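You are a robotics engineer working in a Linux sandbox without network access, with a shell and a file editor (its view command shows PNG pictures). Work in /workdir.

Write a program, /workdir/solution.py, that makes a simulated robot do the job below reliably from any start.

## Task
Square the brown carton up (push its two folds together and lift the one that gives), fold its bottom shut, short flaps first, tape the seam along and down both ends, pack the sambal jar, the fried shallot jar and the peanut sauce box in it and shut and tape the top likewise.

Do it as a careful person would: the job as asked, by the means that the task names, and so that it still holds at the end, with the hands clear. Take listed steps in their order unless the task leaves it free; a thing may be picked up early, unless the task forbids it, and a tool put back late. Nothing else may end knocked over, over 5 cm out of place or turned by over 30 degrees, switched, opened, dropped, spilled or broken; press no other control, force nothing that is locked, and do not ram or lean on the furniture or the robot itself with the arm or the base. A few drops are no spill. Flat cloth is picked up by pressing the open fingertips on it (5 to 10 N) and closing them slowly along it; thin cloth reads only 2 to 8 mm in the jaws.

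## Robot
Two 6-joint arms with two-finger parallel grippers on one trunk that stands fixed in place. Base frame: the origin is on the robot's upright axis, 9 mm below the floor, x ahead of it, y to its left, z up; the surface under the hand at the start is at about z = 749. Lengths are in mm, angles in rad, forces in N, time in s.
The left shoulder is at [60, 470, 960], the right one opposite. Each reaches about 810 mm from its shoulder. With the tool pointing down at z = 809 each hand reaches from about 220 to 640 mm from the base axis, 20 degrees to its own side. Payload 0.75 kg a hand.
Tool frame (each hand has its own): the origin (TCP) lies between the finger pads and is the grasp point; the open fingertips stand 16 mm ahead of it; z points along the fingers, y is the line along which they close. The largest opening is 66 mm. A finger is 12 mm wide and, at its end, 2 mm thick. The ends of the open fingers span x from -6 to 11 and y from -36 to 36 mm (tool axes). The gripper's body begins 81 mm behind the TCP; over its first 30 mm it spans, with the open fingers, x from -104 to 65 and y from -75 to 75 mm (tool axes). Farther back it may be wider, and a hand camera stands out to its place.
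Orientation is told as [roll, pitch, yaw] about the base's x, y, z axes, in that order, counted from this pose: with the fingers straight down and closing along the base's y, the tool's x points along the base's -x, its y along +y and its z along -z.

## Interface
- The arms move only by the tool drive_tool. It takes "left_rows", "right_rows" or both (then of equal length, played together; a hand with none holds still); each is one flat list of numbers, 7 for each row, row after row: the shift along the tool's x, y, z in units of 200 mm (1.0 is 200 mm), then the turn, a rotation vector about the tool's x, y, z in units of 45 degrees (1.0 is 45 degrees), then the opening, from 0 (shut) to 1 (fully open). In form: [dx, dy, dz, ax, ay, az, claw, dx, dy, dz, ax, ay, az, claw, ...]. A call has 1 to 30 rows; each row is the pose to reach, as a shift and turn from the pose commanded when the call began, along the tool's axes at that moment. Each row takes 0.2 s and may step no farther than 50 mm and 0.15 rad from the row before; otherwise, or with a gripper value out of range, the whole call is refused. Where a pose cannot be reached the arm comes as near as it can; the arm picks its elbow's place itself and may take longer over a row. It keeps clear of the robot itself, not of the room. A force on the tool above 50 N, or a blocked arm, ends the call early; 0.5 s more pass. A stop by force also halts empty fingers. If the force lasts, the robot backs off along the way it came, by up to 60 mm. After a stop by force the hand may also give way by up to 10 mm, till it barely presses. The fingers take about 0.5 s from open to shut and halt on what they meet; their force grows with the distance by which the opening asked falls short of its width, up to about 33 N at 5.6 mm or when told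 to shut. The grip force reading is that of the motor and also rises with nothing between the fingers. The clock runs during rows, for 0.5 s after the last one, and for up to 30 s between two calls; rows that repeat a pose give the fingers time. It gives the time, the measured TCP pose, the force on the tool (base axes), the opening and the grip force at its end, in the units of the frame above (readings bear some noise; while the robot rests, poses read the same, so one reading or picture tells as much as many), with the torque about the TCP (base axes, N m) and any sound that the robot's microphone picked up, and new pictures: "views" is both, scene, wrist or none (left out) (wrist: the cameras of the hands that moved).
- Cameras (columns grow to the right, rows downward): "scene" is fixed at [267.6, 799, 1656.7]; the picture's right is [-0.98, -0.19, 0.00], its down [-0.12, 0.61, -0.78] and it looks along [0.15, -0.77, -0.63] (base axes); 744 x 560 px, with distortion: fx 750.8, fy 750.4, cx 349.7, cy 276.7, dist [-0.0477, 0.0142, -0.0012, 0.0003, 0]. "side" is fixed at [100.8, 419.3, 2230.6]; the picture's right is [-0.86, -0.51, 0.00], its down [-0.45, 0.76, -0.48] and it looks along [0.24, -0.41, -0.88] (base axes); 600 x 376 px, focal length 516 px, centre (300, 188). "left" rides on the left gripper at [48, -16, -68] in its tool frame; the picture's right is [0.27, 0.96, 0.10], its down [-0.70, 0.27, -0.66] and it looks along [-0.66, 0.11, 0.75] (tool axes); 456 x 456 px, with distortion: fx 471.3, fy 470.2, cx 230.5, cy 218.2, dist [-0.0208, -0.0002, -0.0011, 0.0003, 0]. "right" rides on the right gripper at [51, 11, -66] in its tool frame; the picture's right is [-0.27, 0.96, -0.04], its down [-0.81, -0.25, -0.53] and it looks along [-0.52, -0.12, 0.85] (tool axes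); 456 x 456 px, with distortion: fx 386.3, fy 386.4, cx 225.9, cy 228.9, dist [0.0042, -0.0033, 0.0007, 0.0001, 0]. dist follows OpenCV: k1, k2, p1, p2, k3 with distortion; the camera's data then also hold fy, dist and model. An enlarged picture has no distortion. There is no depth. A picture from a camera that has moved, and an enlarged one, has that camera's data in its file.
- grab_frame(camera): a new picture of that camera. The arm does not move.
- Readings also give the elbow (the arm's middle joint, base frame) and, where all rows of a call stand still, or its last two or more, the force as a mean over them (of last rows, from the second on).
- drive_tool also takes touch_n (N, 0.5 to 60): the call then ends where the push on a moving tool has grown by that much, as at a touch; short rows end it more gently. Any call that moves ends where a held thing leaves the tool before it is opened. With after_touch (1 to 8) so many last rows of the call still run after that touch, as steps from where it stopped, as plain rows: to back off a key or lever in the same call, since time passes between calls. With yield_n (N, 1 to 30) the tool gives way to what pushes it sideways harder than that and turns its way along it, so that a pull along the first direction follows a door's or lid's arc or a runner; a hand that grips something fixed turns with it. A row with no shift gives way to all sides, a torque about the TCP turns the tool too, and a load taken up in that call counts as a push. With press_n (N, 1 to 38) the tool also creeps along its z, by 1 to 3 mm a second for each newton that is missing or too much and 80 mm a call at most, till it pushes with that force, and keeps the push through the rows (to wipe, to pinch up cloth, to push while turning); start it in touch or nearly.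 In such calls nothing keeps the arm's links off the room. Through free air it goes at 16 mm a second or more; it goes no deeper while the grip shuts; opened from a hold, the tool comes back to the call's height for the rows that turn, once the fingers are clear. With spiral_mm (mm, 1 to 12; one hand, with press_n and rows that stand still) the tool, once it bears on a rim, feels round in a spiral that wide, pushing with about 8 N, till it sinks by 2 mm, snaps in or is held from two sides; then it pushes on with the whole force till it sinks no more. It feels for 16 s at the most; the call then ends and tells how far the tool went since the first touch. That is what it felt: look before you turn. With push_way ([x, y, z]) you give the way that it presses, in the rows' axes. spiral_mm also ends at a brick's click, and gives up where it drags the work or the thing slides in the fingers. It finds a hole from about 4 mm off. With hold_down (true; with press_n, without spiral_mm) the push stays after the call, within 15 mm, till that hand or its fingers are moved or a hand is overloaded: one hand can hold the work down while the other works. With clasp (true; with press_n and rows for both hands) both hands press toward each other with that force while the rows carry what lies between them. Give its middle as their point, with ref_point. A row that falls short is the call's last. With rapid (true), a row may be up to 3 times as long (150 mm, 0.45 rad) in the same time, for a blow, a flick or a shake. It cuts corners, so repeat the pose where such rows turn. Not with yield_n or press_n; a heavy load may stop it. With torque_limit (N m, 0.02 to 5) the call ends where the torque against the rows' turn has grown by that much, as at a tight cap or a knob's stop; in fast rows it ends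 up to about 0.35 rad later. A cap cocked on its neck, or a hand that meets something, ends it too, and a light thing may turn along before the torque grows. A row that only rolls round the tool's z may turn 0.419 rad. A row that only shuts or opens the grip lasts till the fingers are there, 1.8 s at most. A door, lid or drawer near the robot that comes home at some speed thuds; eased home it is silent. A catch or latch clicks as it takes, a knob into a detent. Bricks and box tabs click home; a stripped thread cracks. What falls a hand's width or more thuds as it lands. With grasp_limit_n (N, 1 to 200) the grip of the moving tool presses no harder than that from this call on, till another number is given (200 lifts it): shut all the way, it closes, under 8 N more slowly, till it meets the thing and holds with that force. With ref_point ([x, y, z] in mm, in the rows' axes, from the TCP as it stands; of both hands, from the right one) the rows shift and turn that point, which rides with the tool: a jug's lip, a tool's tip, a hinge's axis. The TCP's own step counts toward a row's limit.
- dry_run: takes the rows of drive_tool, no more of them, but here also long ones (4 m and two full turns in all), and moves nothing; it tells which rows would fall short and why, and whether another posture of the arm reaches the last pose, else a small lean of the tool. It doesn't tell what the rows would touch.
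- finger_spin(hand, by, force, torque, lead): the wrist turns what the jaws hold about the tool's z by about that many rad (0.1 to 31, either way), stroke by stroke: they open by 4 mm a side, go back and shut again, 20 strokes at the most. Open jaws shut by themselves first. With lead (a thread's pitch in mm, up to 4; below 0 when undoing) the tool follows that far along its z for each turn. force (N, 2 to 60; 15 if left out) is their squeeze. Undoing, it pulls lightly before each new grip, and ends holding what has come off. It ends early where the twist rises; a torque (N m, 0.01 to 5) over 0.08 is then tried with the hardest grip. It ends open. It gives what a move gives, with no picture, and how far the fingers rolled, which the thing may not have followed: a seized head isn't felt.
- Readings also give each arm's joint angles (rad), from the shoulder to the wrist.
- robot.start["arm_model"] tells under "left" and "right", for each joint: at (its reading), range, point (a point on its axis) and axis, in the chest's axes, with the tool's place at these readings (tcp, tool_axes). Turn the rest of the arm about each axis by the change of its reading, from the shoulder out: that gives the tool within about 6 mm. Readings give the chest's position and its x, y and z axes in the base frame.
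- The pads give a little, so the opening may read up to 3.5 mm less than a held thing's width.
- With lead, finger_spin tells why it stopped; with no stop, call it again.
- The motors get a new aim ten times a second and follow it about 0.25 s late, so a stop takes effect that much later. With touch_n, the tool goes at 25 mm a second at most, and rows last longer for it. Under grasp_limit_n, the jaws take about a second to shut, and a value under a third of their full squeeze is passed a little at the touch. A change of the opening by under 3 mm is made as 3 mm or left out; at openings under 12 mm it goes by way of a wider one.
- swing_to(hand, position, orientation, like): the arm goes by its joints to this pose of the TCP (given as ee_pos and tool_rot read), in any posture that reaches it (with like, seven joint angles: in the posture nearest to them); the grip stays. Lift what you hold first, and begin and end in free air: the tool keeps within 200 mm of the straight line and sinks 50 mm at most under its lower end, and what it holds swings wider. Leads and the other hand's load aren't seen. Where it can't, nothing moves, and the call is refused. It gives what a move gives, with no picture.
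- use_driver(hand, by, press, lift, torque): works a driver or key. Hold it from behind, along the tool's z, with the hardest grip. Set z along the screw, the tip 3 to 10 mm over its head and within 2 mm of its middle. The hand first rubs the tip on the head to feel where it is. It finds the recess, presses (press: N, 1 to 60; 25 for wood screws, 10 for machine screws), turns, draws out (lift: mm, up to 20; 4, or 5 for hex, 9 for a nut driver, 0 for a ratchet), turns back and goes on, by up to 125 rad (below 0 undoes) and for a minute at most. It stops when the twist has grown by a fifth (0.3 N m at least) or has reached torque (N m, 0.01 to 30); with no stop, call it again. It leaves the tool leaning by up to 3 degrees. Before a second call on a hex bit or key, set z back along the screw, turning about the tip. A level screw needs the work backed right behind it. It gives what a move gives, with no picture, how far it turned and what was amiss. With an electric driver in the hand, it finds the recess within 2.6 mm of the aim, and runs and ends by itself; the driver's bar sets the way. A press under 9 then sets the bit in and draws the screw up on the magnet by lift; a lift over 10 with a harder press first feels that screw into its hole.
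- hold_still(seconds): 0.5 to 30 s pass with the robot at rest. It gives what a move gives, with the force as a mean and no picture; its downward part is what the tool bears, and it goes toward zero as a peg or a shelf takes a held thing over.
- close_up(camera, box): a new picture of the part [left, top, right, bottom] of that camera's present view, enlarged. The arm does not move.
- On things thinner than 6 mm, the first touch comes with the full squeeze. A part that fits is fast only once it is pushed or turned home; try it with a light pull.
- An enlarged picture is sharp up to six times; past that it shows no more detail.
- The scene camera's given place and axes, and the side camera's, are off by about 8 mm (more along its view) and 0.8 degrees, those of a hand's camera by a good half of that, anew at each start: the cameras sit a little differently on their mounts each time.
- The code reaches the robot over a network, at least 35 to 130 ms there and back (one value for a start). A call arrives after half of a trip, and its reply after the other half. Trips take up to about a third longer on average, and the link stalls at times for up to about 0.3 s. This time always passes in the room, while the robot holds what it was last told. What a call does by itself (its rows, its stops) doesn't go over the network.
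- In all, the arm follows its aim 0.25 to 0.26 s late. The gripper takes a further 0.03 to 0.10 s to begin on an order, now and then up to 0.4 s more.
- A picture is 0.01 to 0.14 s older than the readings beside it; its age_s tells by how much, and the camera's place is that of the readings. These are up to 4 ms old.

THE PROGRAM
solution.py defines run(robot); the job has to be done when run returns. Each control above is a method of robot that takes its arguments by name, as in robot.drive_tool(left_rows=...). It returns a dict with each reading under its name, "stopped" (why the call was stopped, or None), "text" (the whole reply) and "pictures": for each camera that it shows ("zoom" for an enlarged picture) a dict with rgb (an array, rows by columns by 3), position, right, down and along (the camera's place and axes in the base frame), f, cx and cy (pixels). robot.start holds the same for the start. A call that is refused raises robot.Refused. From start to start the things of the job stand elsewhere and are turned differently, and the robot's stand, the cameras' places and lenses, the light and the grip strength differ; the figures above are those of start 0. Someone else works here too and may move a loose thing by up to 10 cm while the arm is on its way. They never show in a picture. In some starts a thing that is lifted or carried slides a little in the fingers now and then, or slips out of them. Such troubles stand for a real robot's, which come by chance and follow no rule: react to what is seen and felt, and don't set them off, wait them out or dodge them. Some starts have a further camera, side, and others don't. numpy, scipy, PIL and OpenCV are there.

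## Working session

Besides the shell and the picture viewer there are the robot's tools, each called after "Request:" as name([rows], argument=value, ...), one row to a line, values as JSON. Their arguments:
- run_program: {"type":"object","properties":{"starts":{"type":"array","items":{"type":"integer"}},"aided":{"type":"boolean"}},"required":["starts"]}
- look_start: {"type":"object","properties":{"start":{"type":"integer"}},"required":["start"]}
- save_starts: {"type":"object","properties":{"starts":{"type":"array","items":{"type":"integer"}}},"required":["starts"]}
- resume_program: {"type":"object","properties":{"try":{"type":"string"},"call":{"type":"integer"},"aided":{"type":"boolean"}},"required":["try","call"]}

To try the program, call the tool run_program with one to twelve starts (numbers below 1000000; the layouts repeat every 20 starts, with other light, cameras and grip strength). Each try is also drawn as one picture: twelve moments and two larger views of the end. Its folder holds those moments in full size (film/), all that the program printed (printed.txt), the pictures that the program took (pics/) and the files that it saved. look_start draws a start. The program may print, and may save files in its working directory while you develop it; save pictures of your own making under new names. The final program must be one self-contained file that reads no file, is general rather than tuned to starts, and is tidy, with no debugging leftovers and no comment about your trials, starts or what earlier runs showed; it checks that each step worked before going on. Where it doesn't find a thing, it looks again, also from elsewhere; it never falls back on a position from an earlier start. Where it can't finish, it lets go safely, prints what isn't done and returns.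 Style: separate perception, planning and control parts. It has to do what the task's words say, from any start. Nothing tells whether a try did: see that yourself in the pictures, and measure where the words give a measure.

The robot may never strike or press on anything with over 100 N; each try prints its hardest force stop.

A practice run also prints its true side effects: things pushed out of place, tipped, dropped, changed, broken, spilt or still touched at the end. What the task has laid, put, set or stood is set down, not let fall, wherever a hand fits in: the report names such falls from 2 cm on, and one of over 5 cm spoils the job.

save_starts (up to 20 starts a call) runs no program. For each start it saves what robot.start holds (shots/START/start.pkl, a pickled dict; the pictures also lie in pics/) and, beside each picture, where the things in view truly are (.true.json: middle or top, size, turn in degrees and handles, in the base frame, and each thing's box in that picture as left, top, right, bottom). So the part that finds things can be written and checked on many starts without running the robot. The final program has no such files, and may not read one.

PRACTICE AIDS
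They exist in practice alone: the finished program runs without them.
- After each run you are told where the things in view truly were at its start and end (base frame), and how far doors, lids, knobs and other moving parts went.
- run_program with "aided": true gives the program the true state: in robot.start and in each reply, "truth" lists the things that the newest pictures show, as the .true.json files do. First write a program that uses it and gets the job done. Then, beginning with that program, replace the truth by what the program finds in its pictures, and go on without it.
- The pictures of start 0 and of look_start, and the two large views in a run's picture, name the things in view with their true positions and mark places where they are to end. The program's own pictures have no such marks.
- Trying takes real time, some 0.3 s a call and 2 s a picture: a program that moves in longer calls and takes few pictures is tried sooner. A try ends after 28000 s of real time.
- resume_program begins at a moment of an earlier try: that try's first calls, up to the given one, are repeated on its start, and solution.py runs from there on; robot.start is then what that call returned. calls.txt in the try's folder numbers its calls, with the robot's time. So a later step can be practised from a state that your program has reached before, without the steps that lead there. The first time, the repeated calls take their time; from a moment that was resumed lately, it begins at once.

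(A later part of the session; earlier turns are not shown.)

```bash
cd /workdir && cat src/h2_eyes.py src/j_job.py
```

```text
# ======================================================================================
# Control: looking
# ======================================================================================

class Eyes:
    """Takes the cameras to where they see the things, and keeps the scene up to date."""

    def __init__(self, rig):
        self.rig, self.cameras, self.scene = rig, Cameras(rig, rig.robot.start), Scene(TABLE_HEIGHT, UNSURVEYED)
        self.last_carton, self.doubted = None, {}

    def rest(self, *hands):
        for hand in hands:
            travel(self.rig, hand, self.rig.arms[hand].joints(REST[hand]), self.scene.boxes())

    def _space(self, hand):
        return Space(self.rig, hand, self.scene.boxes(), opening=OPENING)

    def _view_from(self, hand, posture):
        """A list with the hand's view from a posture; empty if it does not get there."""
        try:
            travel(self.rig, hand, posture, self.scene.boxes())
        except Trouble:
            return []
        self.rig.open(hand, OPENING)
        return [self.cameras.take(hand)]

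    def _look(self, hand, target, ray, distance):
        posture = viewpoint(self.cameras, self._space(hand), target, ray, distance)
        return [] if posture is None else self._view_from(hand, posture)

    def _overview(self, target, radius):
        """Enlarged views from those fixed cameras that see a point."""
        return [self.cameras.enlarge(name, target, radius) for name in self.cameras.wide if self.cameras.would_show(name, target)]

    def _search(self, name, hand, place, find, views=()):
        """What a function finds in some views. While it finds nothing, a hand looks at a place from ever other sides."""
        outward = heading(place - self.rig.arms[hand].shoulder)
        found, looks = find(views) if views else None, []
        for turn, tilt, distance in ((0, 10, 480), (50, 35, 520), (-50, 35, 520), (0, 45, 600)):
            if found is None:
                looks += self._look(hand, place, lean(along(outward + rad(turn)), rad(tilt)), distance)
                views = looks[-2:] if len(looks) > 2 else looks[-1:] + self._overview(place, 260)
                found = find(views) if views else None
        require(found is not None, f"the {name} is not to be seen")
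        return found

    # ---- At the start

    def _views_round(self, pose, seed):
        """Views of the flat carton by both hands from all round, and by the fixed cameras whenever the arms hide less of it."""
        rig, cameras, middle = self.rig, self.cameras, pose[:3, 3]
        views, most = [], dict.fromkeys(cameras.wide, .4)
        for hand in HANDS:
            for posture in most_varied(viewpoints(cameras, self._space(hand), middle, seed), 7 + seed, rig.drives[hand].goal):
                views += self._view_from(hand, posture)
                for name in most:
                    share = cameras.would_show(name, apply(pose, BLANK.points), 12).mean()
                    if share > most[name] + .2:
                        views, most[name] = views + [cameras.enlarge(name, middle, 260)], share
            self.rest(hand)
        return views

    def calibrate(self):
        """Look at the flat carton till the cameras agree on it, and give those views. A fixed camera that does not is left unused."""
        cameras, scene = self.cameras, self.scene

        def find(views):
            return next((pose for pose in (find_blank(view, scene.table) for view in views) if pose is not None), None)

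        for seed in range(4):
            self.rest(*HANDS)
            place = station(SQUARING, scene.table)[:3, 3] - 150 * Y
            pose = self._search("carton", "right", place, find, [cameras.take(name) for name in cameras.wide])
            self.rest("right")
            before, views, after = self._overview(pose[:3, 3], 260), self._views_round(pose, seed), self._overview(pose[:3, 3], 260)
            pose, good = calibrate(cameras, before + views + after, pose)
            count = collections.Counter(view.camera for view in good)
            unmoved = all((first in good) == (last in good) for first, last in zip(before, after))
            if unmoved and all(count[hand] >= 5 for hand in HANDS):
                cameras.keep(count)
                scene.table, scene.carton = pose[2, 3], Carton.lying(pose @ shift(-Blank.OFFSET * X), Blank.SKEW)
                self.last_carton = copy.deepcopy(scene.carton)
                return good
        raise Trouble("the cameras do not agree on the flat carton")

    def survey(self):
        """Find the things, the table's edges and what else stands on it."""
        scene, around = self.scene, self.calibrate()
        views = [self.cameras.take(name) for name in self.cameras.wide]
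        for hand in HANDS:
            for x, y, toward in SURVEY[hand]:
                views += self._look(hand, vec(x, y, scene.table), lean(along(rad(toward)), rad(18)), 540)
            self.rest(hand)
        self.find_goods(views)
        self.find_gun(views)
        things = [scene.carton.base(scene.table), scene.gun.pose, *(good.pose for good in scene.goods.values())]
        scene.corner = find_table_corner(views, np.array(things)[:, :3, 3])
        known = [scene.carton.bounds(), *scene.gun.boxes(), *(good.box() for good in scene.goods.values())]
        scene.fixtures = find_fixtures(views + around, scene.corner, known)

    # ---- Finding things anew

    def _last_place(self, names):
        known = [self.scene.goods[name].pose[:3, 3] for name in names if name in self.scene.goods]
        return np.mean(known, 0) if known else vec(*GOODS_AREA[0], self.scene.table)

    def find_goods(self, views=()):
        """Find the goods that are not packed yet."""
        if BOX not in self.scene.packed:
            self.find_box(views)
        jars = [name for name in JARS if name not in self.scene.packed]
        if jars:
            self.find_jars(jars, views)

    def find_jars(self, names, views):
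        scene = self.scene
        others = [good.box() for good in scene.goods.values() if good.name not in names]

        def find(views):
            for fallen in (False, True):
                jars = [jar for jar in find_jars(views, vec(*GOODS_AREA[0], scene.table), GOODS_AREA[1], fallen)
                        if all(box.distance(jar.box().pose[:3, 3]) > 10 for box in others)]
                if len(jars) >= len(names):
                    return sorted(sorted(jars, key=scene.carton.contains)[:len(names)], key=lambda jar: -redness(views, jar))
            return None

        for name, jar in zip(names, self._search(" or the ".join(names), "left", self._last_place(names), find, views)):
            scene.goods[name] = replace(jar, name=name)

    def find_box(self, views=()):
        find = functools.partial(find_box, place=vec(*GOODS_AREA[0], self.scene.table), half=GOODS_AREA[1])
        self.scene.goods[BOX] = self._search(BOX, "left", self._last_place([BOX]), find, views)

    def find_packed(self, name):
        """Find a good in the carton, where it was set down."""
        good, others = self.scene.goods[name], self.scene.boxes("table", name)
        self.scene.goods[name] = self._search(
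            name, "left", good.pose[:3, 3], lambda views: find_near(Sight(views, good.pose[:3, 3], others), good))

    def find_gun(self, views=()):
        scene = self.scene
        place = vec(*(scene.gun.pose[:2, 3] if scene.gun else GUN_AREA[0]), scene.table)

        def find(views):
            return find_gun(views, place, GUN_AREA[1]) or find_fallen_gun(views, place, (250, 250))

        scene.gun = self._search("tape gun", "right", place, find, views)

    def find_carton(self):
        """Find the carton and its shape: as it is meant to be now, or as it was last seen."""
        scene = self.scene
        middle = scene.carton.bounds().pose[:3, 3]
        for turn, tilt, distance in ((72, 42, 430), (45, 30, 520), (95, 25, 480)):
            views = [view for hand in HANDS
                     for view in self._look(hand, middle, lean(along(END[hand] * rad(turn)), rad(tilt)), distance)]
            views += self._overview(middle, 230)
            carton = views and find_carton(views, [scene.carton, self.last_carton], scene.boxes("table", "carton"))
            if carton:
                scene.carton, self.last_carton = carton, copy.deepcopy(carton)
                return
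        raise Trouble("the carton is not to be seen")

    def review(self):
        self.find_carton()
        self.find_goods()
        self.find_gun()

    # ---- A last look from close by, before a hand takes hold

    def _confirm(self, name, thing, views):
        """A thing as some views have it. One that they miss is doubted, unless it has since been found in the same place."""
        found = find_near(Sight(views, thing.pose[:3, 3]), thing)
        if found is None and (name not in self.doubted or gap(self.doubted[name], thing.pose)[0] > 8):
            self.doubted[name] = thing.pose
            raise Trouble(f"the {name} is not where it was")
        return found or thing

    def check_good(self, name, hand):
        self.scene.goods[name] = self._confirm(name, self.scene.goods[name], [self.cameras.take(hand)])
        return self.scene.goods[name]

    def check_gun(self):
        self.scene.gun = self._confirm("tape gun", self.scene.gun, [self.cameras.take("right")])
        return self.scene.gun

    def check_carton(self, *hands):
        carton = self.scene.carton
        self._confirm("carton", carton, [*map(self.cameras.take, hands), *self._overview(carton.pose[:3, 3], 230)])

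    def check_hold(self):
        """The right hand's pose on the gun that hangs from it, as the left hand sees the roller."""
        view, gun = self.cameras.take("left"), Gun(self.rig.tool("right") @ inv(Gun.GRASP))
        off = find_roller(view, gun)
        require(off is not None and abs(self.rig.twist("right")) < rad(4), "the gun hangs askew in the fingers")
        tipped = about(Gun.GRASP[:3, 3], np.clip(-off[2] / norm(Gun.ROLLER - Gun.GRASP[:3, 3]), -.1, .1) * Y)
        return inv(shift(Gun.ROLLER + off - apply(tipped, Gun.ROLLER)) @ tipped) @ Gun.GRASP

    def check_tape(self):
        """Whether tape is seen all along the upper seam and down both ends."""
        carton = self.scene.carton
        middle, length = carton.pose[:3, 3], carton.pose[:3, 0]
        views = [view for hand in HANDS for view in self._look(hand, middle, lean(-END[hand] * length, rad(45)), 420)]
        return np.min(tape_contrast(views + self._overview(middle, 230), carton)) > .14

# ======================================================================================
# The job
# ======================================================================================

class Job:
    TRIES = 8

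    def __init__(self, robot):
        self.rig = Rig(robot)
        self.eyes = Eyes(self.rig)
        self.scene, self.skills = self.eyes.scene, Skills(self.rig, self.eyes)
        self.seams, self.nudge = 0, 0

    def steps(self):
        """Each step's name, the test that tells whether it is done, and what does it."""
        scene = self.scene
        return [("find the things", lambda: scene.corner is not None, self.survey),
                ("set the goods aside", lambda: not plan_parking(scene, self.rig.arms["left"]), self.set_goods_aside),
                ("square the carton up", lambda: abs(scene.carton.skew) < rad(14), self.square_up),
                ("stand it bottom up", lambda: scene.carton.standing(), self.turn_bottom_up),
                ("fold its bottom shut", lambda: scene.carton.folded(), self.fold),
                ("tape its bottom", lambda: self.seams > 0, self.tape),
                ("stand it upright", lambda: scene.carton.shut(LOWER), self.turn_upright),
                ("open its top", lambda: scene.carton.flaps[UPPER, NEAR] < rad(-30), self.open_up),
                ("pack the jars and the box", lambda: not scene.loose_goods(), self.pack),
                ("fold its top shut", lambda: scene.carton.folded(), self.fold),
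                ("tape its top", lambda: self.seams > 1, self.tape),
                ("put the tape gun back", lambda: close_to(scene.gun.pose, scene.gun_home, 25, 15), self.put_gun_back),
                ("take the hands clear", lambda: all(close_to(self.rig.tool(h), REST[h], 50, 30) for h in HANDS), self.stand_clear)]

    def achieve(self, name, done, act):
        self.nudge = 0
        for attempt in range(self.TRIES):
            if done():
                return
            try:
                act()
            except Trouble as trouble:
                print(f"Trying to {name}: {trouble}")
                self.nudge = NUDGES[attempt % len(NUDGES)] if isinstance(trouble, OutOfReach) else 0
                self.skills.back_off()
                if self.scene.corner is not None:
                    self.eyes.review()
        require(done(), f"{self.TRIES} tries to {name} failed")

    def survey(self):
        for hand in HANDS:
            self.rig.restart(hand)
        self.eyes.survey()

    def set_goods_aside(self, *anyway):
        """Move the goods out of the work zone and to the left hand, which packs them."""
        scene, skills = self.scene, self.skills
        self.eyes.rest("right")
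        for there in plan_parking(scene, self.rig.arms["left"], *anyway):
            plan = plan_carry(skills.space("left", there.name), scene.goods[there.name], there)
            for _ in range(3):
                if plan.rating < .12:
                    self.bring_nearer(there.name)
                    plan = plan_carry(skills.space("left", there.name), scene.goods[there.name], there)
            skills.carry(plan)
        self.eyes.find_goods()

    def bring_nearer(self, name):
        plan = plan_handover(self.scene, {h: self.skills.space(h, name) for h in HANDS}, self.scene.goods[name])
        if plan:
            self.eyes.rest(OTHER[plan.hand])
            self.skills.carry(plan)
        else:
            require(name == BOX, f"neither hand reaches the {name}")
            self.skills.pull_box()
            self.eyes.find_box()
        self.eyes.rest("right")

    def set_gun_aside(self):
        """See to it that the gun lies on its plate, out of the work zone."""
        for _ in range(6):
            if self.scene.gun.quarters:
                self.skills.roll_gun()
            elif close_to(goal := plan_gun_aside(self.scene), self.scene.gun.pose, 15, 10):
                return
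            else:
                self.skills.slide_gun(goal)
            self.eyes.find_gun()
        raise Trouble("the tape gun does not come to lie as it should")

    def bring_carton(self, place, distance=25, degrees=9):
        """See to it that the carton is near a place. If a hand has just failed to reach its work, move it a little anyway."""
        scene = self.scene
        self.set_gun_aside()
        goal = station(np.add(place, self.nudge), scene.table)
        for _ in range(4):
            if close_to(scene.carton.base(scene.table), goal, distance, degrees) and not (scene.carton.askew() or self.nudge):
                return
            self.nudge = 0
            if scene.carton.skew > rad(70):
                self.eyes.rest("left")
                self.skills.drag_carton(goal)
            else:
                self.skills.shift_carton(goal @ inv(scene.carton.base(scene.table)) @ scene.carton.pose)
            self.eyes.find_carton()
        raise Trouble("the carton does not get to its place")

    def square_up(self):
        self.bring_carton(SQUARING)
        self.skills.square_carton()
        self.eyes.find_carton()

    def turn_bottom_up(self):
        self.skills.clasp_carton(station(FOLDING, self.scene.table + Carton.RIM), [-np.pi / 2], 40, (UP, 10 * Y))
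        self.eyes.find_carton()

    def fold(self):
        self.bring_carton(FOLDING)
        if self.scene.packed and self.scene.carton.jammed():
            self.skills.straighten_far_flap()
            self.eyes.find_carton()
            self.bring_carton(FOLDING)
        self.skills.fold_flaps()
        self.eyes.find_carton()

    def tape(self):
        """Tape the upper seam, unless an attempt that was cut short has done so."""
        if not (self.scene.carton.shut(UPPER) and self.eyes.check_tape()):
            self.bring_carton(TAPING, 14, 4)
            heard_whole = self.skills.tape_seam()
            self.eyes.find_gun()
            self.eyes.find_carton()
            require(self.scene.carton.shut(UPPER), "the tape does not hold the flaps down")
            require(heard_whole or self.eyes.check_tape(), "the tape has a gap")
        self.seams += 1

    def turn_upright(self):
        self.bring_carton(TAPING)
        goal = station(FOLDING, self.scene.table + Carton.OUTER[2]) @ spin(0, np.pi)
        self.skills.clasp_carton(goal, [np.pi, -np.pi], 40, (Y, -15 * UP))
        self.scene.carton = self.scene.carton.turned_over()
        self.eyes.find_carton()

    def open_up(self):
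        self.bring_carton(FOLDING)
        self.skills.open_near_flap()
        self.eyes.find_carton()

    def pack(self):
        scene = self.scene
        for name in SLOTS:
            if name not in scene.packed:
                self.bring_carton(FOLDING)
                self.eyes.rest("right")
                good = scene.goods[name]
                plan = plan_packing(self.skills.space("left", name, opening=56), scene.carton, good)
                if plan.pick.rating > .05 and not good.fallen():
                    self.skills.carry(plan)
                    self.eyes.find_packed(name)
                elif not scene.carton.contains(good):
                    self.set_goods_aside(name)
                    return
                scene.packed.append(name)
                self.eyes.find_carton()

    def put_gun_back(self):
        self.bring_carton(FOLDING)
        self.skills.slide_gun(self.scene.gun_home)
        self.eyes.find_gun()

    def stand_clear(self):
        self.eyes.rest(*HANDS)


def run(robot):
    job = Job(robot)
    steps = job.steps()
    try:
        while steps:
            job.achieve(*steps[0])
            del steps[0]
        print("Done: the carton is packed and taped shut.")
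    except (Trouble, robot.Refused) as trouble:
        print(f"Giving up, as {trouble}. Not done: {', '.join(name for name, _, _ in steps)}.")
        with contextlib.suppress(Trouble, robot.Refused):
            job.skills.back_off()
            job.stand_clear()
```

```bash
cd /workdir && cat src/h_plan.py
```

```text
# ======================================================================================
# Planning: where things go
# ======================================================================================

# Places (x, y, heading) for the carton at which both arms reach all that a step needs.
SQUARING, FOLDING, TAPING = (420, -45, rad(-85)), (420, 15, rad(-88)), (412, -60, rad(-64))
NUDGES = (-12, -8, rad(-2)), (-18, 0, rad(3)), (8, 10, rad(-3))      # from those, for when something is in a hand's way
GUN_AT_EASE, GUN_ROLLING = (430, -590, rad(20)), (470, -480, rad(-5))
SLOTS = {BOX: 0, JARS[0]: 1, JARS[1]: -1}    # along the carton, in the order of packing
REST = {hand: frame(TOOL_DOWN, (300, -640 * END[hand], 1060)) for hand in HANDS}


def station(place, z):
    return planar(*place[:2], z, place[2])


def work_zone(table):
    """Boxes round what the carton and the hands sweep low over the table."""
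    spans = [(SQUARING, (-245, -125, 0), (250, 125, 200)), (SQUARING, (0, -35, 0), (385, 35, 200)),
             (FOLDING, (-165, -140, 0), (165, 125, 200)), (FOLDING, (-232, -78, 55), (232, 78, 200)),
             (FOLDING, (-220, -35, 0), (220, 35, 200)), (FOLDING, (-365, -32, 62), (365, 32, 200)),
             (TAPING, (-125, -90, 0), (125, 90, 200)), (TAPING, (-295, -30, 0), (285, 30, 200))]
    return [Box.spanning(low, high, station(place, table)) for place, low, high in spans]


def room_round(box, boxes):
    """How far a box is from some others."""
    grid = np.meshgrid(*[np.linspace(-h, h, int(h / 12) + 2) for h in box.half])
    points = apply(box.pose, np.stack(grid, -1).reshape(-1, 3))
    return min(other.distance(points).min() for other in boxes)


def berth(good):
    """Spheres that cover a good and the open fingers beside it; at a jar, those may turn to wherever there is room."""
    fingers = [(0, 0 if good.round else side * 47, good.size[2]) for side in (-1, 1)]
    return np.r_[good.spheres(), np.c_[apply(good.pose, fingers), [20, 20]]]


def out_of_zone(good, zone):
    """How far a good stands aside from those boxes of the work zone that reach down to it."""
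    return min((box.distance(vec(x, y, box.pose[2, 3])) - radius + 5 for x, y, _, radius in good.spheres() for box in zone
                if box.pose[2, 3] - box.half[2] < good.pose[2, 3] + good.size[2] + 8), default=np.inf)


def spots(scene, good, zone, places):
    """Poses on the bare table for a good, each with the room that it has there."""
    boxes = scene.boxes("table", good.name)
    for (x, y), yaw in itertools.product(places, (0,) if good.round else (0, np.pi / 2)):
        there = replace(good, pose=planar(x, y, scene.table, heading(scene.corner[:, 0]) + yaw))
        centres, radii = np.hsplit(berth(there), [3])
        to_edge = inside(scene.corner, centres[:2]).min() - good.size[1] / 2
        if to_edge > 0:
            to_things = min((box.distance(centres) - radii[:, 0]).min() for box in boxes)
            yield min(to_edge + 5, to_things + 5, out_of_zone(there, zone)), there


def plan_parking(scene, arm, *anyway):
    """The goods that have to be moved (some named ones anyway), at places out of the work zone from where an arm can pack them."""
    zone, options = work_zone(scene.table), []

    def in_reach(place, slack=0):
        return 270 - slack < norm(place[:2] - arm.shoulder[:2]) < (590 if SLOTS[good.name] > 0 else 548) + slack

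    for good in scene.loose_goods():
        places = filter(in_reach, itertools.product(range(280, 660, 12), range(120, 480, 12)))
        found = [(min(room, 30) - norm(there.pose[:3, 3] - good.pose[:3, 3]) / 200, there)
                 for room, there in spots(scene, good, zone, places)]
        if in_reach(good.pose[:, 3], 12) and not good.fallen() and good.name not in anyway:
            found.append((min(out_of_zone(good, zone) + 10, 40), good))
        found.sort(key=lambda option: -option[0])
        options.append(found[:100] + found[100:400:5])
    require(all(options), "there is no room to set the goods aside")
    rooms = list(np.ix_(*[[room for room, _ in found] for found in options]))
    spheres = [np.array([berth(there) for _, there in found]) for found in options]
    for i, j in itertools.combinations(range(len(options)), 2):
        a, b = spheres[i][:, None, :, None], spheres[j][None, :, None]
        between = (norm(a[..., :2] - b[..., :2]) - a[..., 3] - b[..., 3]).min((2, 3))
        rooms.append(np.minimum(between + 3, 32).reshape(np.broadcast_shapes(rooms[i].shape, rooms[j].shape)))
    moves = sum(np.ix_(*[[float(there is not scene.goods[there.name]) for _, there in found] for found in options]))
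    worth = -5 * np.log(sum(np.exp(-room / 5) for room in rooms)) - 4 * moves
    places = [found[k][1] for found, k in zip(options, np.unravel_index(worth.argmax(), worth.shape))]
    return sorted((there for there in places if there is not scene.goods[there.name]),
                  key=lambda there: (not there.round, norm(scene.goods[there.name].pose[:3, 3] - arm.shoulder)))


def gun_room(pose, boxes):
    return min(room_round(box, boxes) for box in Gun(pose).boxes())


def plan_gun_aside(scene):
    """The nearest pose toward the right arm's side at which the gun is out of the work zone."""
    poses = [blend(scene.gun.pose, station(GUN_AT_EASE, scene.table), t) for t in (0, .4, .6, .8, 1)]
    zone = work_zone(scene.table)
    return max(poses, key=lambda pose: min(15, gun_room(pose, zone)))


def plan_drag(scene, goal):
    """Poses of the flat carton's middle as its base goes to a pose, turning it where there is room.

    It turns with the fingertips only while it slides, so a short way is drawn out into loops.
    """
    start, middle, boxes = scene.carton.base(scene.table), shift(BLANK.OFFSET * X), scene.boxes("table", "carton")
    distance, angle = gap(start @ middle, goal @ middle)
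    loops = max(0, int(np.ceil((400 * angle - distance) / 110)))

    def way(lateness):
        return [frame(blend(start, goal, t ** lateness)[:3, :3],
                      blend(start @ middle, goal @ middle, t)[:3, 3] + 18 * (along(np.pi * (2 * loops * t + .5)) - Y))
                for t in np.linspace(0, 1, 9 + 8 * loops)]

    def room(poses):
        return sum(min(20, room_round(Box(pose, vec(*BLANK.HALF, 10)), boxes)) for pose in poses)

    return max(map(way, (1, 3, .5)), key=room)


# ======================================================================================
# Planning: how the hands take hold and move
# ======================================================================================

@dataclass
class Reach:
    """Tool poses for one hand, how well its arm goes through them, and its posture at the first."""
    rating: float
    posture: np.ndarray
    poses: list


def best_reach(space, ways, room=20.):
    return max((Reach(*space.rate(poses, room), poses) for poses in ways), key=lambda reach: reach.rating)


def grip_on(good, tilt, roll=0.):
    """Tool pose in a good's frame, leaning toward its x and rolled across that: round its top, or round a fallen jar's middle."""
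    depth = good.size[2] / 2 if good.fallen() else (14 if good.round else 19) * (1 - tilt / 6)
    return tips_at(vec(5 * np.sin(tilt), 0, good.size[2] - depth), expm(roll * X) @ aim(lean(X, tilt), y=Y))


def plan_grasp(space, good, grip, look=True):
    """The way down to a good: from high above it, perhaps by a pose to look from, by just above it, to round it."""
    outward = heading(good.pose[:3, 3] - space.arm.shoulder) - heading(good.pose[:, 0])
    if good.fallen():
        yaws = rad([0, 20, -20])
    elif good.round:
        yaws = outward + rad([0, 30, -30, 60, -60, 90, -90, 135, -135])
    else:
        yaws = sorted((0, np.pi), key=lambda yaw: abs(wrap(yaw - outward)))
    ways = [[shift(z * UP) @ good.pose @ spin(2, yaw) @ grip for z in (110, 42 + 40 * abs(grip[2, 1]), 0)] for yaw in yaws]
    return best_reach(space, [[above, *[hover @ shift(20 * X)] * look, hover, grasp] for above, hover, grasp in ways], 15)


def way_round(hover, grasp):
    """The last of the way down to a good. A rolled hand brings its lower finger to the good's side before the upper one passes."""
    upper = grasp[2, 1] * level(grasp[:3, 1])
    return [shift(-22 * upper) @ hover, *[shift(z * UP + far * upper) @ grasp for z, far in ((12, -22), (10, 14), (0, 14))]]


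@dataclass
class Carry:
    """The ways of a hand down to a good and to a new place for it, and the good as it is to stand there."""
    hand: str
    pick: Reach
    put: Reach
    there: Good

    @property
    def rating(self):
        return min(self.pick.rating, self.put.rating)


def plan_carry(space, good, there):
    """How a hand carries a good to a new place, leaning no more than it has to."""
    tilts, rolls = (55, 66, 90, 110, 125) if good.fallen() else (0, 20, 40, 55), (0,) if good.round else (0, 22, -22)
    plans = []
    for tilt, roll in itertools.product(rad(tilts), rad(rolls)):
        grip = grip_on(good, tilt, roll)
        plan = Carry(space.arm.hand, plan_grasp(space, good, grip), plan_grasp(space, there, grip, look=False), there)
        plans.append((min(plan.rating, .25 if roll else 1) / (1 + tilt), plan))
    return max(plans, key=lambda plan: plan[0])[1]


def plan_handover(scene, spaces, good):
    """How a hand carries a good to between both arms, or None. A fallen jar that neither can stand up is turned on the way."""
    found = sorted(spots(scene, good, [], itertools.product(range(330, 540, 24), range(-60, 300, 24))),
                   key=lambda spot: norm(spot[1].pose[:2, 3] - (400, 20)) / 10 - min(spot[0], 40))
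    places = [there for room, there in found[:6] if room > 5]
    options = [("right", there) for there in places] + [("left", there) for there in places[:2]]
    if good.fallen():
        options += [(hand, moved(there, 0, 0, yaw).toppled())
                    for there in places[:2] for yaw in rad([135, 90, 180, 45, 225]) for hand in HANDS]
    plans = (plan_carry(spaces[hand], good, there) for hand, there in options)
    return next((plan for plan in plans if plan.rating > .12), None)


def plan_pull(scene, spaces, good):
    """A hand, its reach and the outcome for drawing a far box nearer under the fingertips; lengthwise, so that it does not tip."""
    plans, top = [], apply(good.pose, good.size[2] * UP)
    for step in (along(angle) for angle in rad(np.arange(105, 256, 15))):
        places = [replace(good, pose=shift(distance * step) @ good.pose) for distance in (35, 70, 110)]
        room = min(room_round(place.box(), scene.boxes("table", good.name)) for place in places)
        for (hand, space), tilt in itertools.product(spaces.items(), rad([35, 48, 60])):
            R = aim(lean(top - space.arm.shoulder, tilt), x=-UP)
            touch = tips_at(top - 6 * R[:, 0], R)
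            reach = best_reach(space, [[shift(50 * UP) @ touch, touch, shift(110 * step) @ touch]], 15)
            worth = min(reach.rating, .4, room / 30) * (abs(step @ good.pose[:3, 0]) - step[0])
            plans.append((worth, hand, reach, places[-1]))
    return max(plans, key=lambda plan: plan[0])[1:]


def plan_packing(space, carton, good):
    """How the left hand carries a good into the carton.

    The box stands across the middle and a jar at each end; to reach the right end, the hand
    leans. Its wide parts stay over the side whose flap is bent open.
    """
    slot, inner = SLOTS[good.name], Carton.HALF[0] - Carton.BOARD / 2
    place = (slot * (inner - max(good.size[0] / 2, 28) - 5), -18) if slot else (0, -12)
    floor = 2 * Carton.BOARD - Carton.OUTER[2]
    there = replace(good, pose=carton.pose @ planar(*place, floor, heading(slot * X if slot else -Y)))
    plans = []
    for tilt in rad([15, 22, 30] if slot > 0 else [0]):
        grip, inward = grip_on(there, tilt), -(slot or 1) * carton.pose[:3, 0]
        way = [shift(z * UP + d * inward) @ there.pose @ grip for z, d in ((188, 22 if slot else 55), (90, 22), (55, 0), (0, 0))]
        plans.append(Carry("left", plan_grasp(space, good, grip), best_reach(space, [way], 4), there))
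    return max(plans, key=lambda plan: plan.rating)


def stop_pose(base, tilt, height=0.):
    """The left hand with its fingertips' edges at the flat carton's left fold."""
    R = aim(lean(X, tilt), x=-X)
    return base @ tips_at(vec(-114, 0, height) - 6 * R[:, 0], R)


def scoop_pose(base, place, height, toward):
    """The right hand, pointing in a direction, with its outer fingertip at a place along the flat carton."""
    R = aim(toward, x=-Y)
    return base @ tips_at(vec(place, 0, height) + OPENING / 2 * R[:, 1], R)


def turning_path(start, goal, roll, lift):
    """Poses of the carton from one to another, lifted and rolled about its length by an angle on the way."""
    top = max(start[2, 3], goal[2, 3]) + lift
    raised = [shift((top - pose[2, 3]) * UP) @ pose for pose in (start, goal @ spin(0, -roll))]
    shares = np.linspace(0, 1, 3 + int(abs(roll) / .3))
    return [start, *[blend(*raised, t) @ spin(0, t * roll) for t in shares], goal]


def clasp_poses(hand, path, line, offset, tilt):
    """Tool poses that bring the open fingertips to a short wall of the carton, keep them there along its path, and leave.

    The fingertips lie along a line, at an offset from the wall's middle (both in the carton's
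    frame). The hand rocks about that line, so that at either end it leans by a tilt, or else
    comes from its own arm's side.
    """
    inward = -END[hand] * unit(X - line[0] * line)

    def rock(pose):
        toward = heading(pose[:3, :3] @ inward)
        aside = np.clip(wrap(END[hand] * rad(75) - toward), -.2, .2)
        wish = pose[:3, :3].T @ lean(along(toward + aside), tilt)
        return np.arctan2(np.cross(inward, wish) @ line, inward @ wish)

    rocks = np.linspace(rock(path[0]), rock(path[-1]), len(path) - 2)
    poses = [pose @ tips_at(offset + END[hand] * (Carton.OUTER[0] + 6 * abs(np.sin(r))) * X, expm(r * line) @ aim(inward, y=line))
             for pose, r in zip(path, [rocks[0], *rocks, rocks[-1]])]
    come, leave = (END[hand] * pose[:3, 0] for pose in (path[0], path[-1]))
    return [shift(22 * come + 10 * UP) @ poses[0], *poses, shift(12 * leave) @ poses[-1], shift(35 * leave + 50 * UP) @ poses[-1]]


def plan_clasp(spaces, start, goals, rolls, lift, line, offset):
    """The first of some goals to which the carton can well be carried between both hands, and each hand's reach for that.

    Steep hands reach farther than level ones, but it would slip from them, so they only slide it.
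    """
    plans, holds = [], [(81, lift)] + ([] if any(rolls) else [(58, 0), (42, 0), (27, 0)])
    for (tilt, height), goal, roll in itertools.product(holds, goals, rolls):
        path = turning_path(start, goal, roll, height)
        reaches = {h: best_reach(spaces[h], [clasp_poses(h, path, way, offset, rad(tilt)) for way in (line, -line)], 8) for h in HANDS}
        plans.append((min(reach.rating for reach in reaches.values()), goal, reaches))
        if roll == rolls[-1] and max(plan[0] for plan in plans) > .15:
            break
    return max(plans, key=lambda plan: plan[0])[1:]


def straddle_pose(carton, hand, place, roll, opening):
    """A hand with its lower fingertip over a short flap and its upper finger outside the far long flap.

    place is that fingertip's distance from the carton's middle and its height over the long flaps' hinges.
    While the flaps stand, the two hands push a little out of line, against the tube's bent to fall flat.
    """
    end, pitch = END[hand], rad(32)
    across = np.cos(roll) * Y + np.sin(roll) * vec(-end * np.sin(pitch), 0, np.cos(pitch))
    lower = vec(end * place[0], 28 + end * np.clip(place[1] / 8, 0, 3), Carton.HINGE[1] + place[1])
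    return carton.pose @ tips_at(lower + across * (opening / 2 + 1), aim(lean(-end * X, np.pi / 2 - pitch), y=end * across))


def on_short_flap(angle, lever):
    """The place of a fingertip on a short flap's outer face."""
    return 100 - lever * np.sin(angle) + 5 * np.cos(angle), -3.8 + lever * np.cos(angle) + 5 * np.sin(angle)


def flap_poses(carton, side, angles, point, R):
    """Tool poses (axes R in the carton's frame) with the fingertips at a point of a flap's frame as it turns."""
    return [tips_at(apply(carton.flap(side, angle), point), carton.pose[:3, :3] @ R) for angle in angles]


def plan_laying(space, carton, side):
    """A long flap's angles as a shut hand lays it flat, and that hand's reach: two poses to come near, those, and three to ease off.

    Both hands work near the right end, or the one's push would turn the carton about the other.
    """
    first, offset = carton.flaps[UPPER, side], 50 if side == NEAR else -50
    angles = np.linspace(first, np.pi / 2, int((np.pi / 2 - first) / .3) + 2)
    leans = [(45, 42), (35, 42), (40, 35), (35, 28)] if side == NEAR else [(190, 42), (200, 50), (190, 58)]
    ways = []
    for (toward, tilt), x in itertools.product(rad(leans), (-UP, UP)):
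        R = aim(lean(along(toward), tilt), x=x)
        near = flap_poses(carton, side, [first], (26 + 20 * max(0, -np.sin(first)), offset, 58), R)[0]
        ways.append([near @ shift(-45 * UP), near, *flap_poses(carton, side, angles, (6, offset, 53), R),
                     *flap_poses(carton, side, rad([75, 60, 45]), (8, offset, 53), R)])
    return angles, best_reach(space, ways, 10)


def astride_pose(carton, height):
    """The left hand with one fingertip on each long flap."""
    return carton.pose @ tips_at(vec(-55, 0, 53.6 + height), aim(lean(X, rad(30)), x=-X))


def steadying_pose(carton, height):
    """The left hand on the carton's far edge, beside the gun's way. It bears on both fingertips, as one would pierce the board."""
    return carton.pose @ tips_at(vec(-60, 55 + height / 2, 58 + height), aim(lean(along(rad(-49)), rad(58)), x=-UP))


def taping_pose(carton, place, height, pitch):
    """Tool pose that hangs the gun over the seam, with its roller's axis at a place along the carton and a height."""
    R = np.c_[-UP, X, -Y] @ spin(2, -pitch)[:3, :3]
    return carton.pose @ frame(R, vec(place, 0, height) - R @ Gun.ROLLER)


def gun_lift(gun, table, ease):
    """Poses of the gun from lying to hanging from its handle.

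    Lifted flat it would tip in the fingers, so it is first slid toward where the arm is at
    ease, and stood up on its roll's rim.
    """
    spot = blend(gun.pose, station(GUN_AT_EASE, table), ease)

    def rolled(angle, height):
        return shift(height * UP) @ spot @ about(Gun.ROLL + Gun.ROLL_RADIUS * Y, -rad(angle) * X)

    return [gun.pose, *map(rolled, (0, 20, 45, 70, 85), (0, -3, -3, -1, 60)),
            rolled(90, 170) @ about(Gun.GRASP[:3, 3], rad(60) * UP)]


def plan_gun_roll(space, gun, table):
    """The way down to a fallen gun's handle and on with it, rolling it on its edge till it tips a quarter turn toward its plate."""
    edge, turns = {1: ((64, 6), (58, 45)), 2: ((64, 54), (82, 76)), 3: ((-62, 3), (-55, -42))}[gun.quarters]
    edge, downs = vec(Gun.ROLL[0], *edge), (-gun.pose[2, :3], -spin(0, gun.quarters * np.pi / 2)[:3, 2])
    here, ways = planar(*apply(gun.pose, edge)[:2], table, heading(gun.pose[:, 0])), []
    for ease, turn, down, x in itertools.product((0, .5, 1), rad(turns), downs, (-X, X)):
        pivot, grasp = blend(here, station(GUN_ROLLING, table), ease), tips_at(vec(-62, -18, 29) + 8 * down, aim(down, x=x))
        poses = [gun.pose @ grasp, pivot @ inv(here) @ gun.pose @ grasp]
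        poses += [pivot @ spin(0, t * turn - gun.quarters * np.pi / 2) @ shift(-edge) @ grasp for t in (.3, .65, 1)]
        ways.append([poses[0] @ shift(-60 * UP), *poses, shift(10 * UP) @ poses[-1] @ shift(-55 * UP)])
    return best_reach(space, ways, 6)


def gun_by_carton(scene):
    return bool(gun_room(scene.gun.pose, scene.carton.panels()) < 50)


def plan_gun_slide(scene, space, goal):
    """The way down to the gun's handle and on with it over the table toward a level frame, as far as one hold takes it.

    Where the gun lies far off or by the carton, the hand leans, takes the handle's end, or first draws it away.
    """
    def room(path):
        return sum(min(10, gun_room(pose, others), inside(scene.corner, pose[:3, 3]) - 30) for pose in path[1:])

    gun, others, reaches = scene.gun, scene.boxes("table", "gun"), []
    base, steps = gun.base(goal[2, 3]), [far * along(yaw) for far in (70, 150) for yaw in rad([-135, -90, 180, -45])]
    path = max(([gun.pose, *(blend(shift(step) @ base, goal, t) @ inv(base) @ gun.pose for t in np.linspace(0, 1, 6))]
                for step in [0 * X] + steps * gun_by_carton(scene)), key=room)
    forward, outward = base[:3, 0], gun.pose[:3, 3] - space.arm.shoulder
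    leans = [-UP, *(lean(toward, tilt) for tilt in rad([25, 45]) for toward in (forward, -forward)), lean(outward, rad(35))]
    for count, z, x, side in itertools.product((7, 5, 3), leans, (-38, -85, -130), (1, -1)):
        grasp = inv(gun.pose) @ tips_at(apply(gun.pose, (x, -18, 29)) - 7 * UP, aim(z, y=side * base[:3, 1]))
        reaches.append(best_reach(space, [[shift(70 * UP) @ gun.pose @ grasp, *(pose @ grasp for pose in path[:count])]], 10))
        if reaches[-1].rating > .2:
            break
    return max(reaches, key=lambda reach: reach.rating)


def plan_gun_lift(space, gun, table):
    """The way down to the gun and on with it until it hangs."""
    reaches = []
    for ease in (0, .35, .7, 1):
        poses = [pose @ Gun.GRASP for pose in gun_lift(gun, table, ease)]
        reaches.append(best_reach(space, [[shift(70 * UP) @ poses[0], *poses]], 15))
    return max(reaches, key=lambda reach: min(reach.rating, .6))
```

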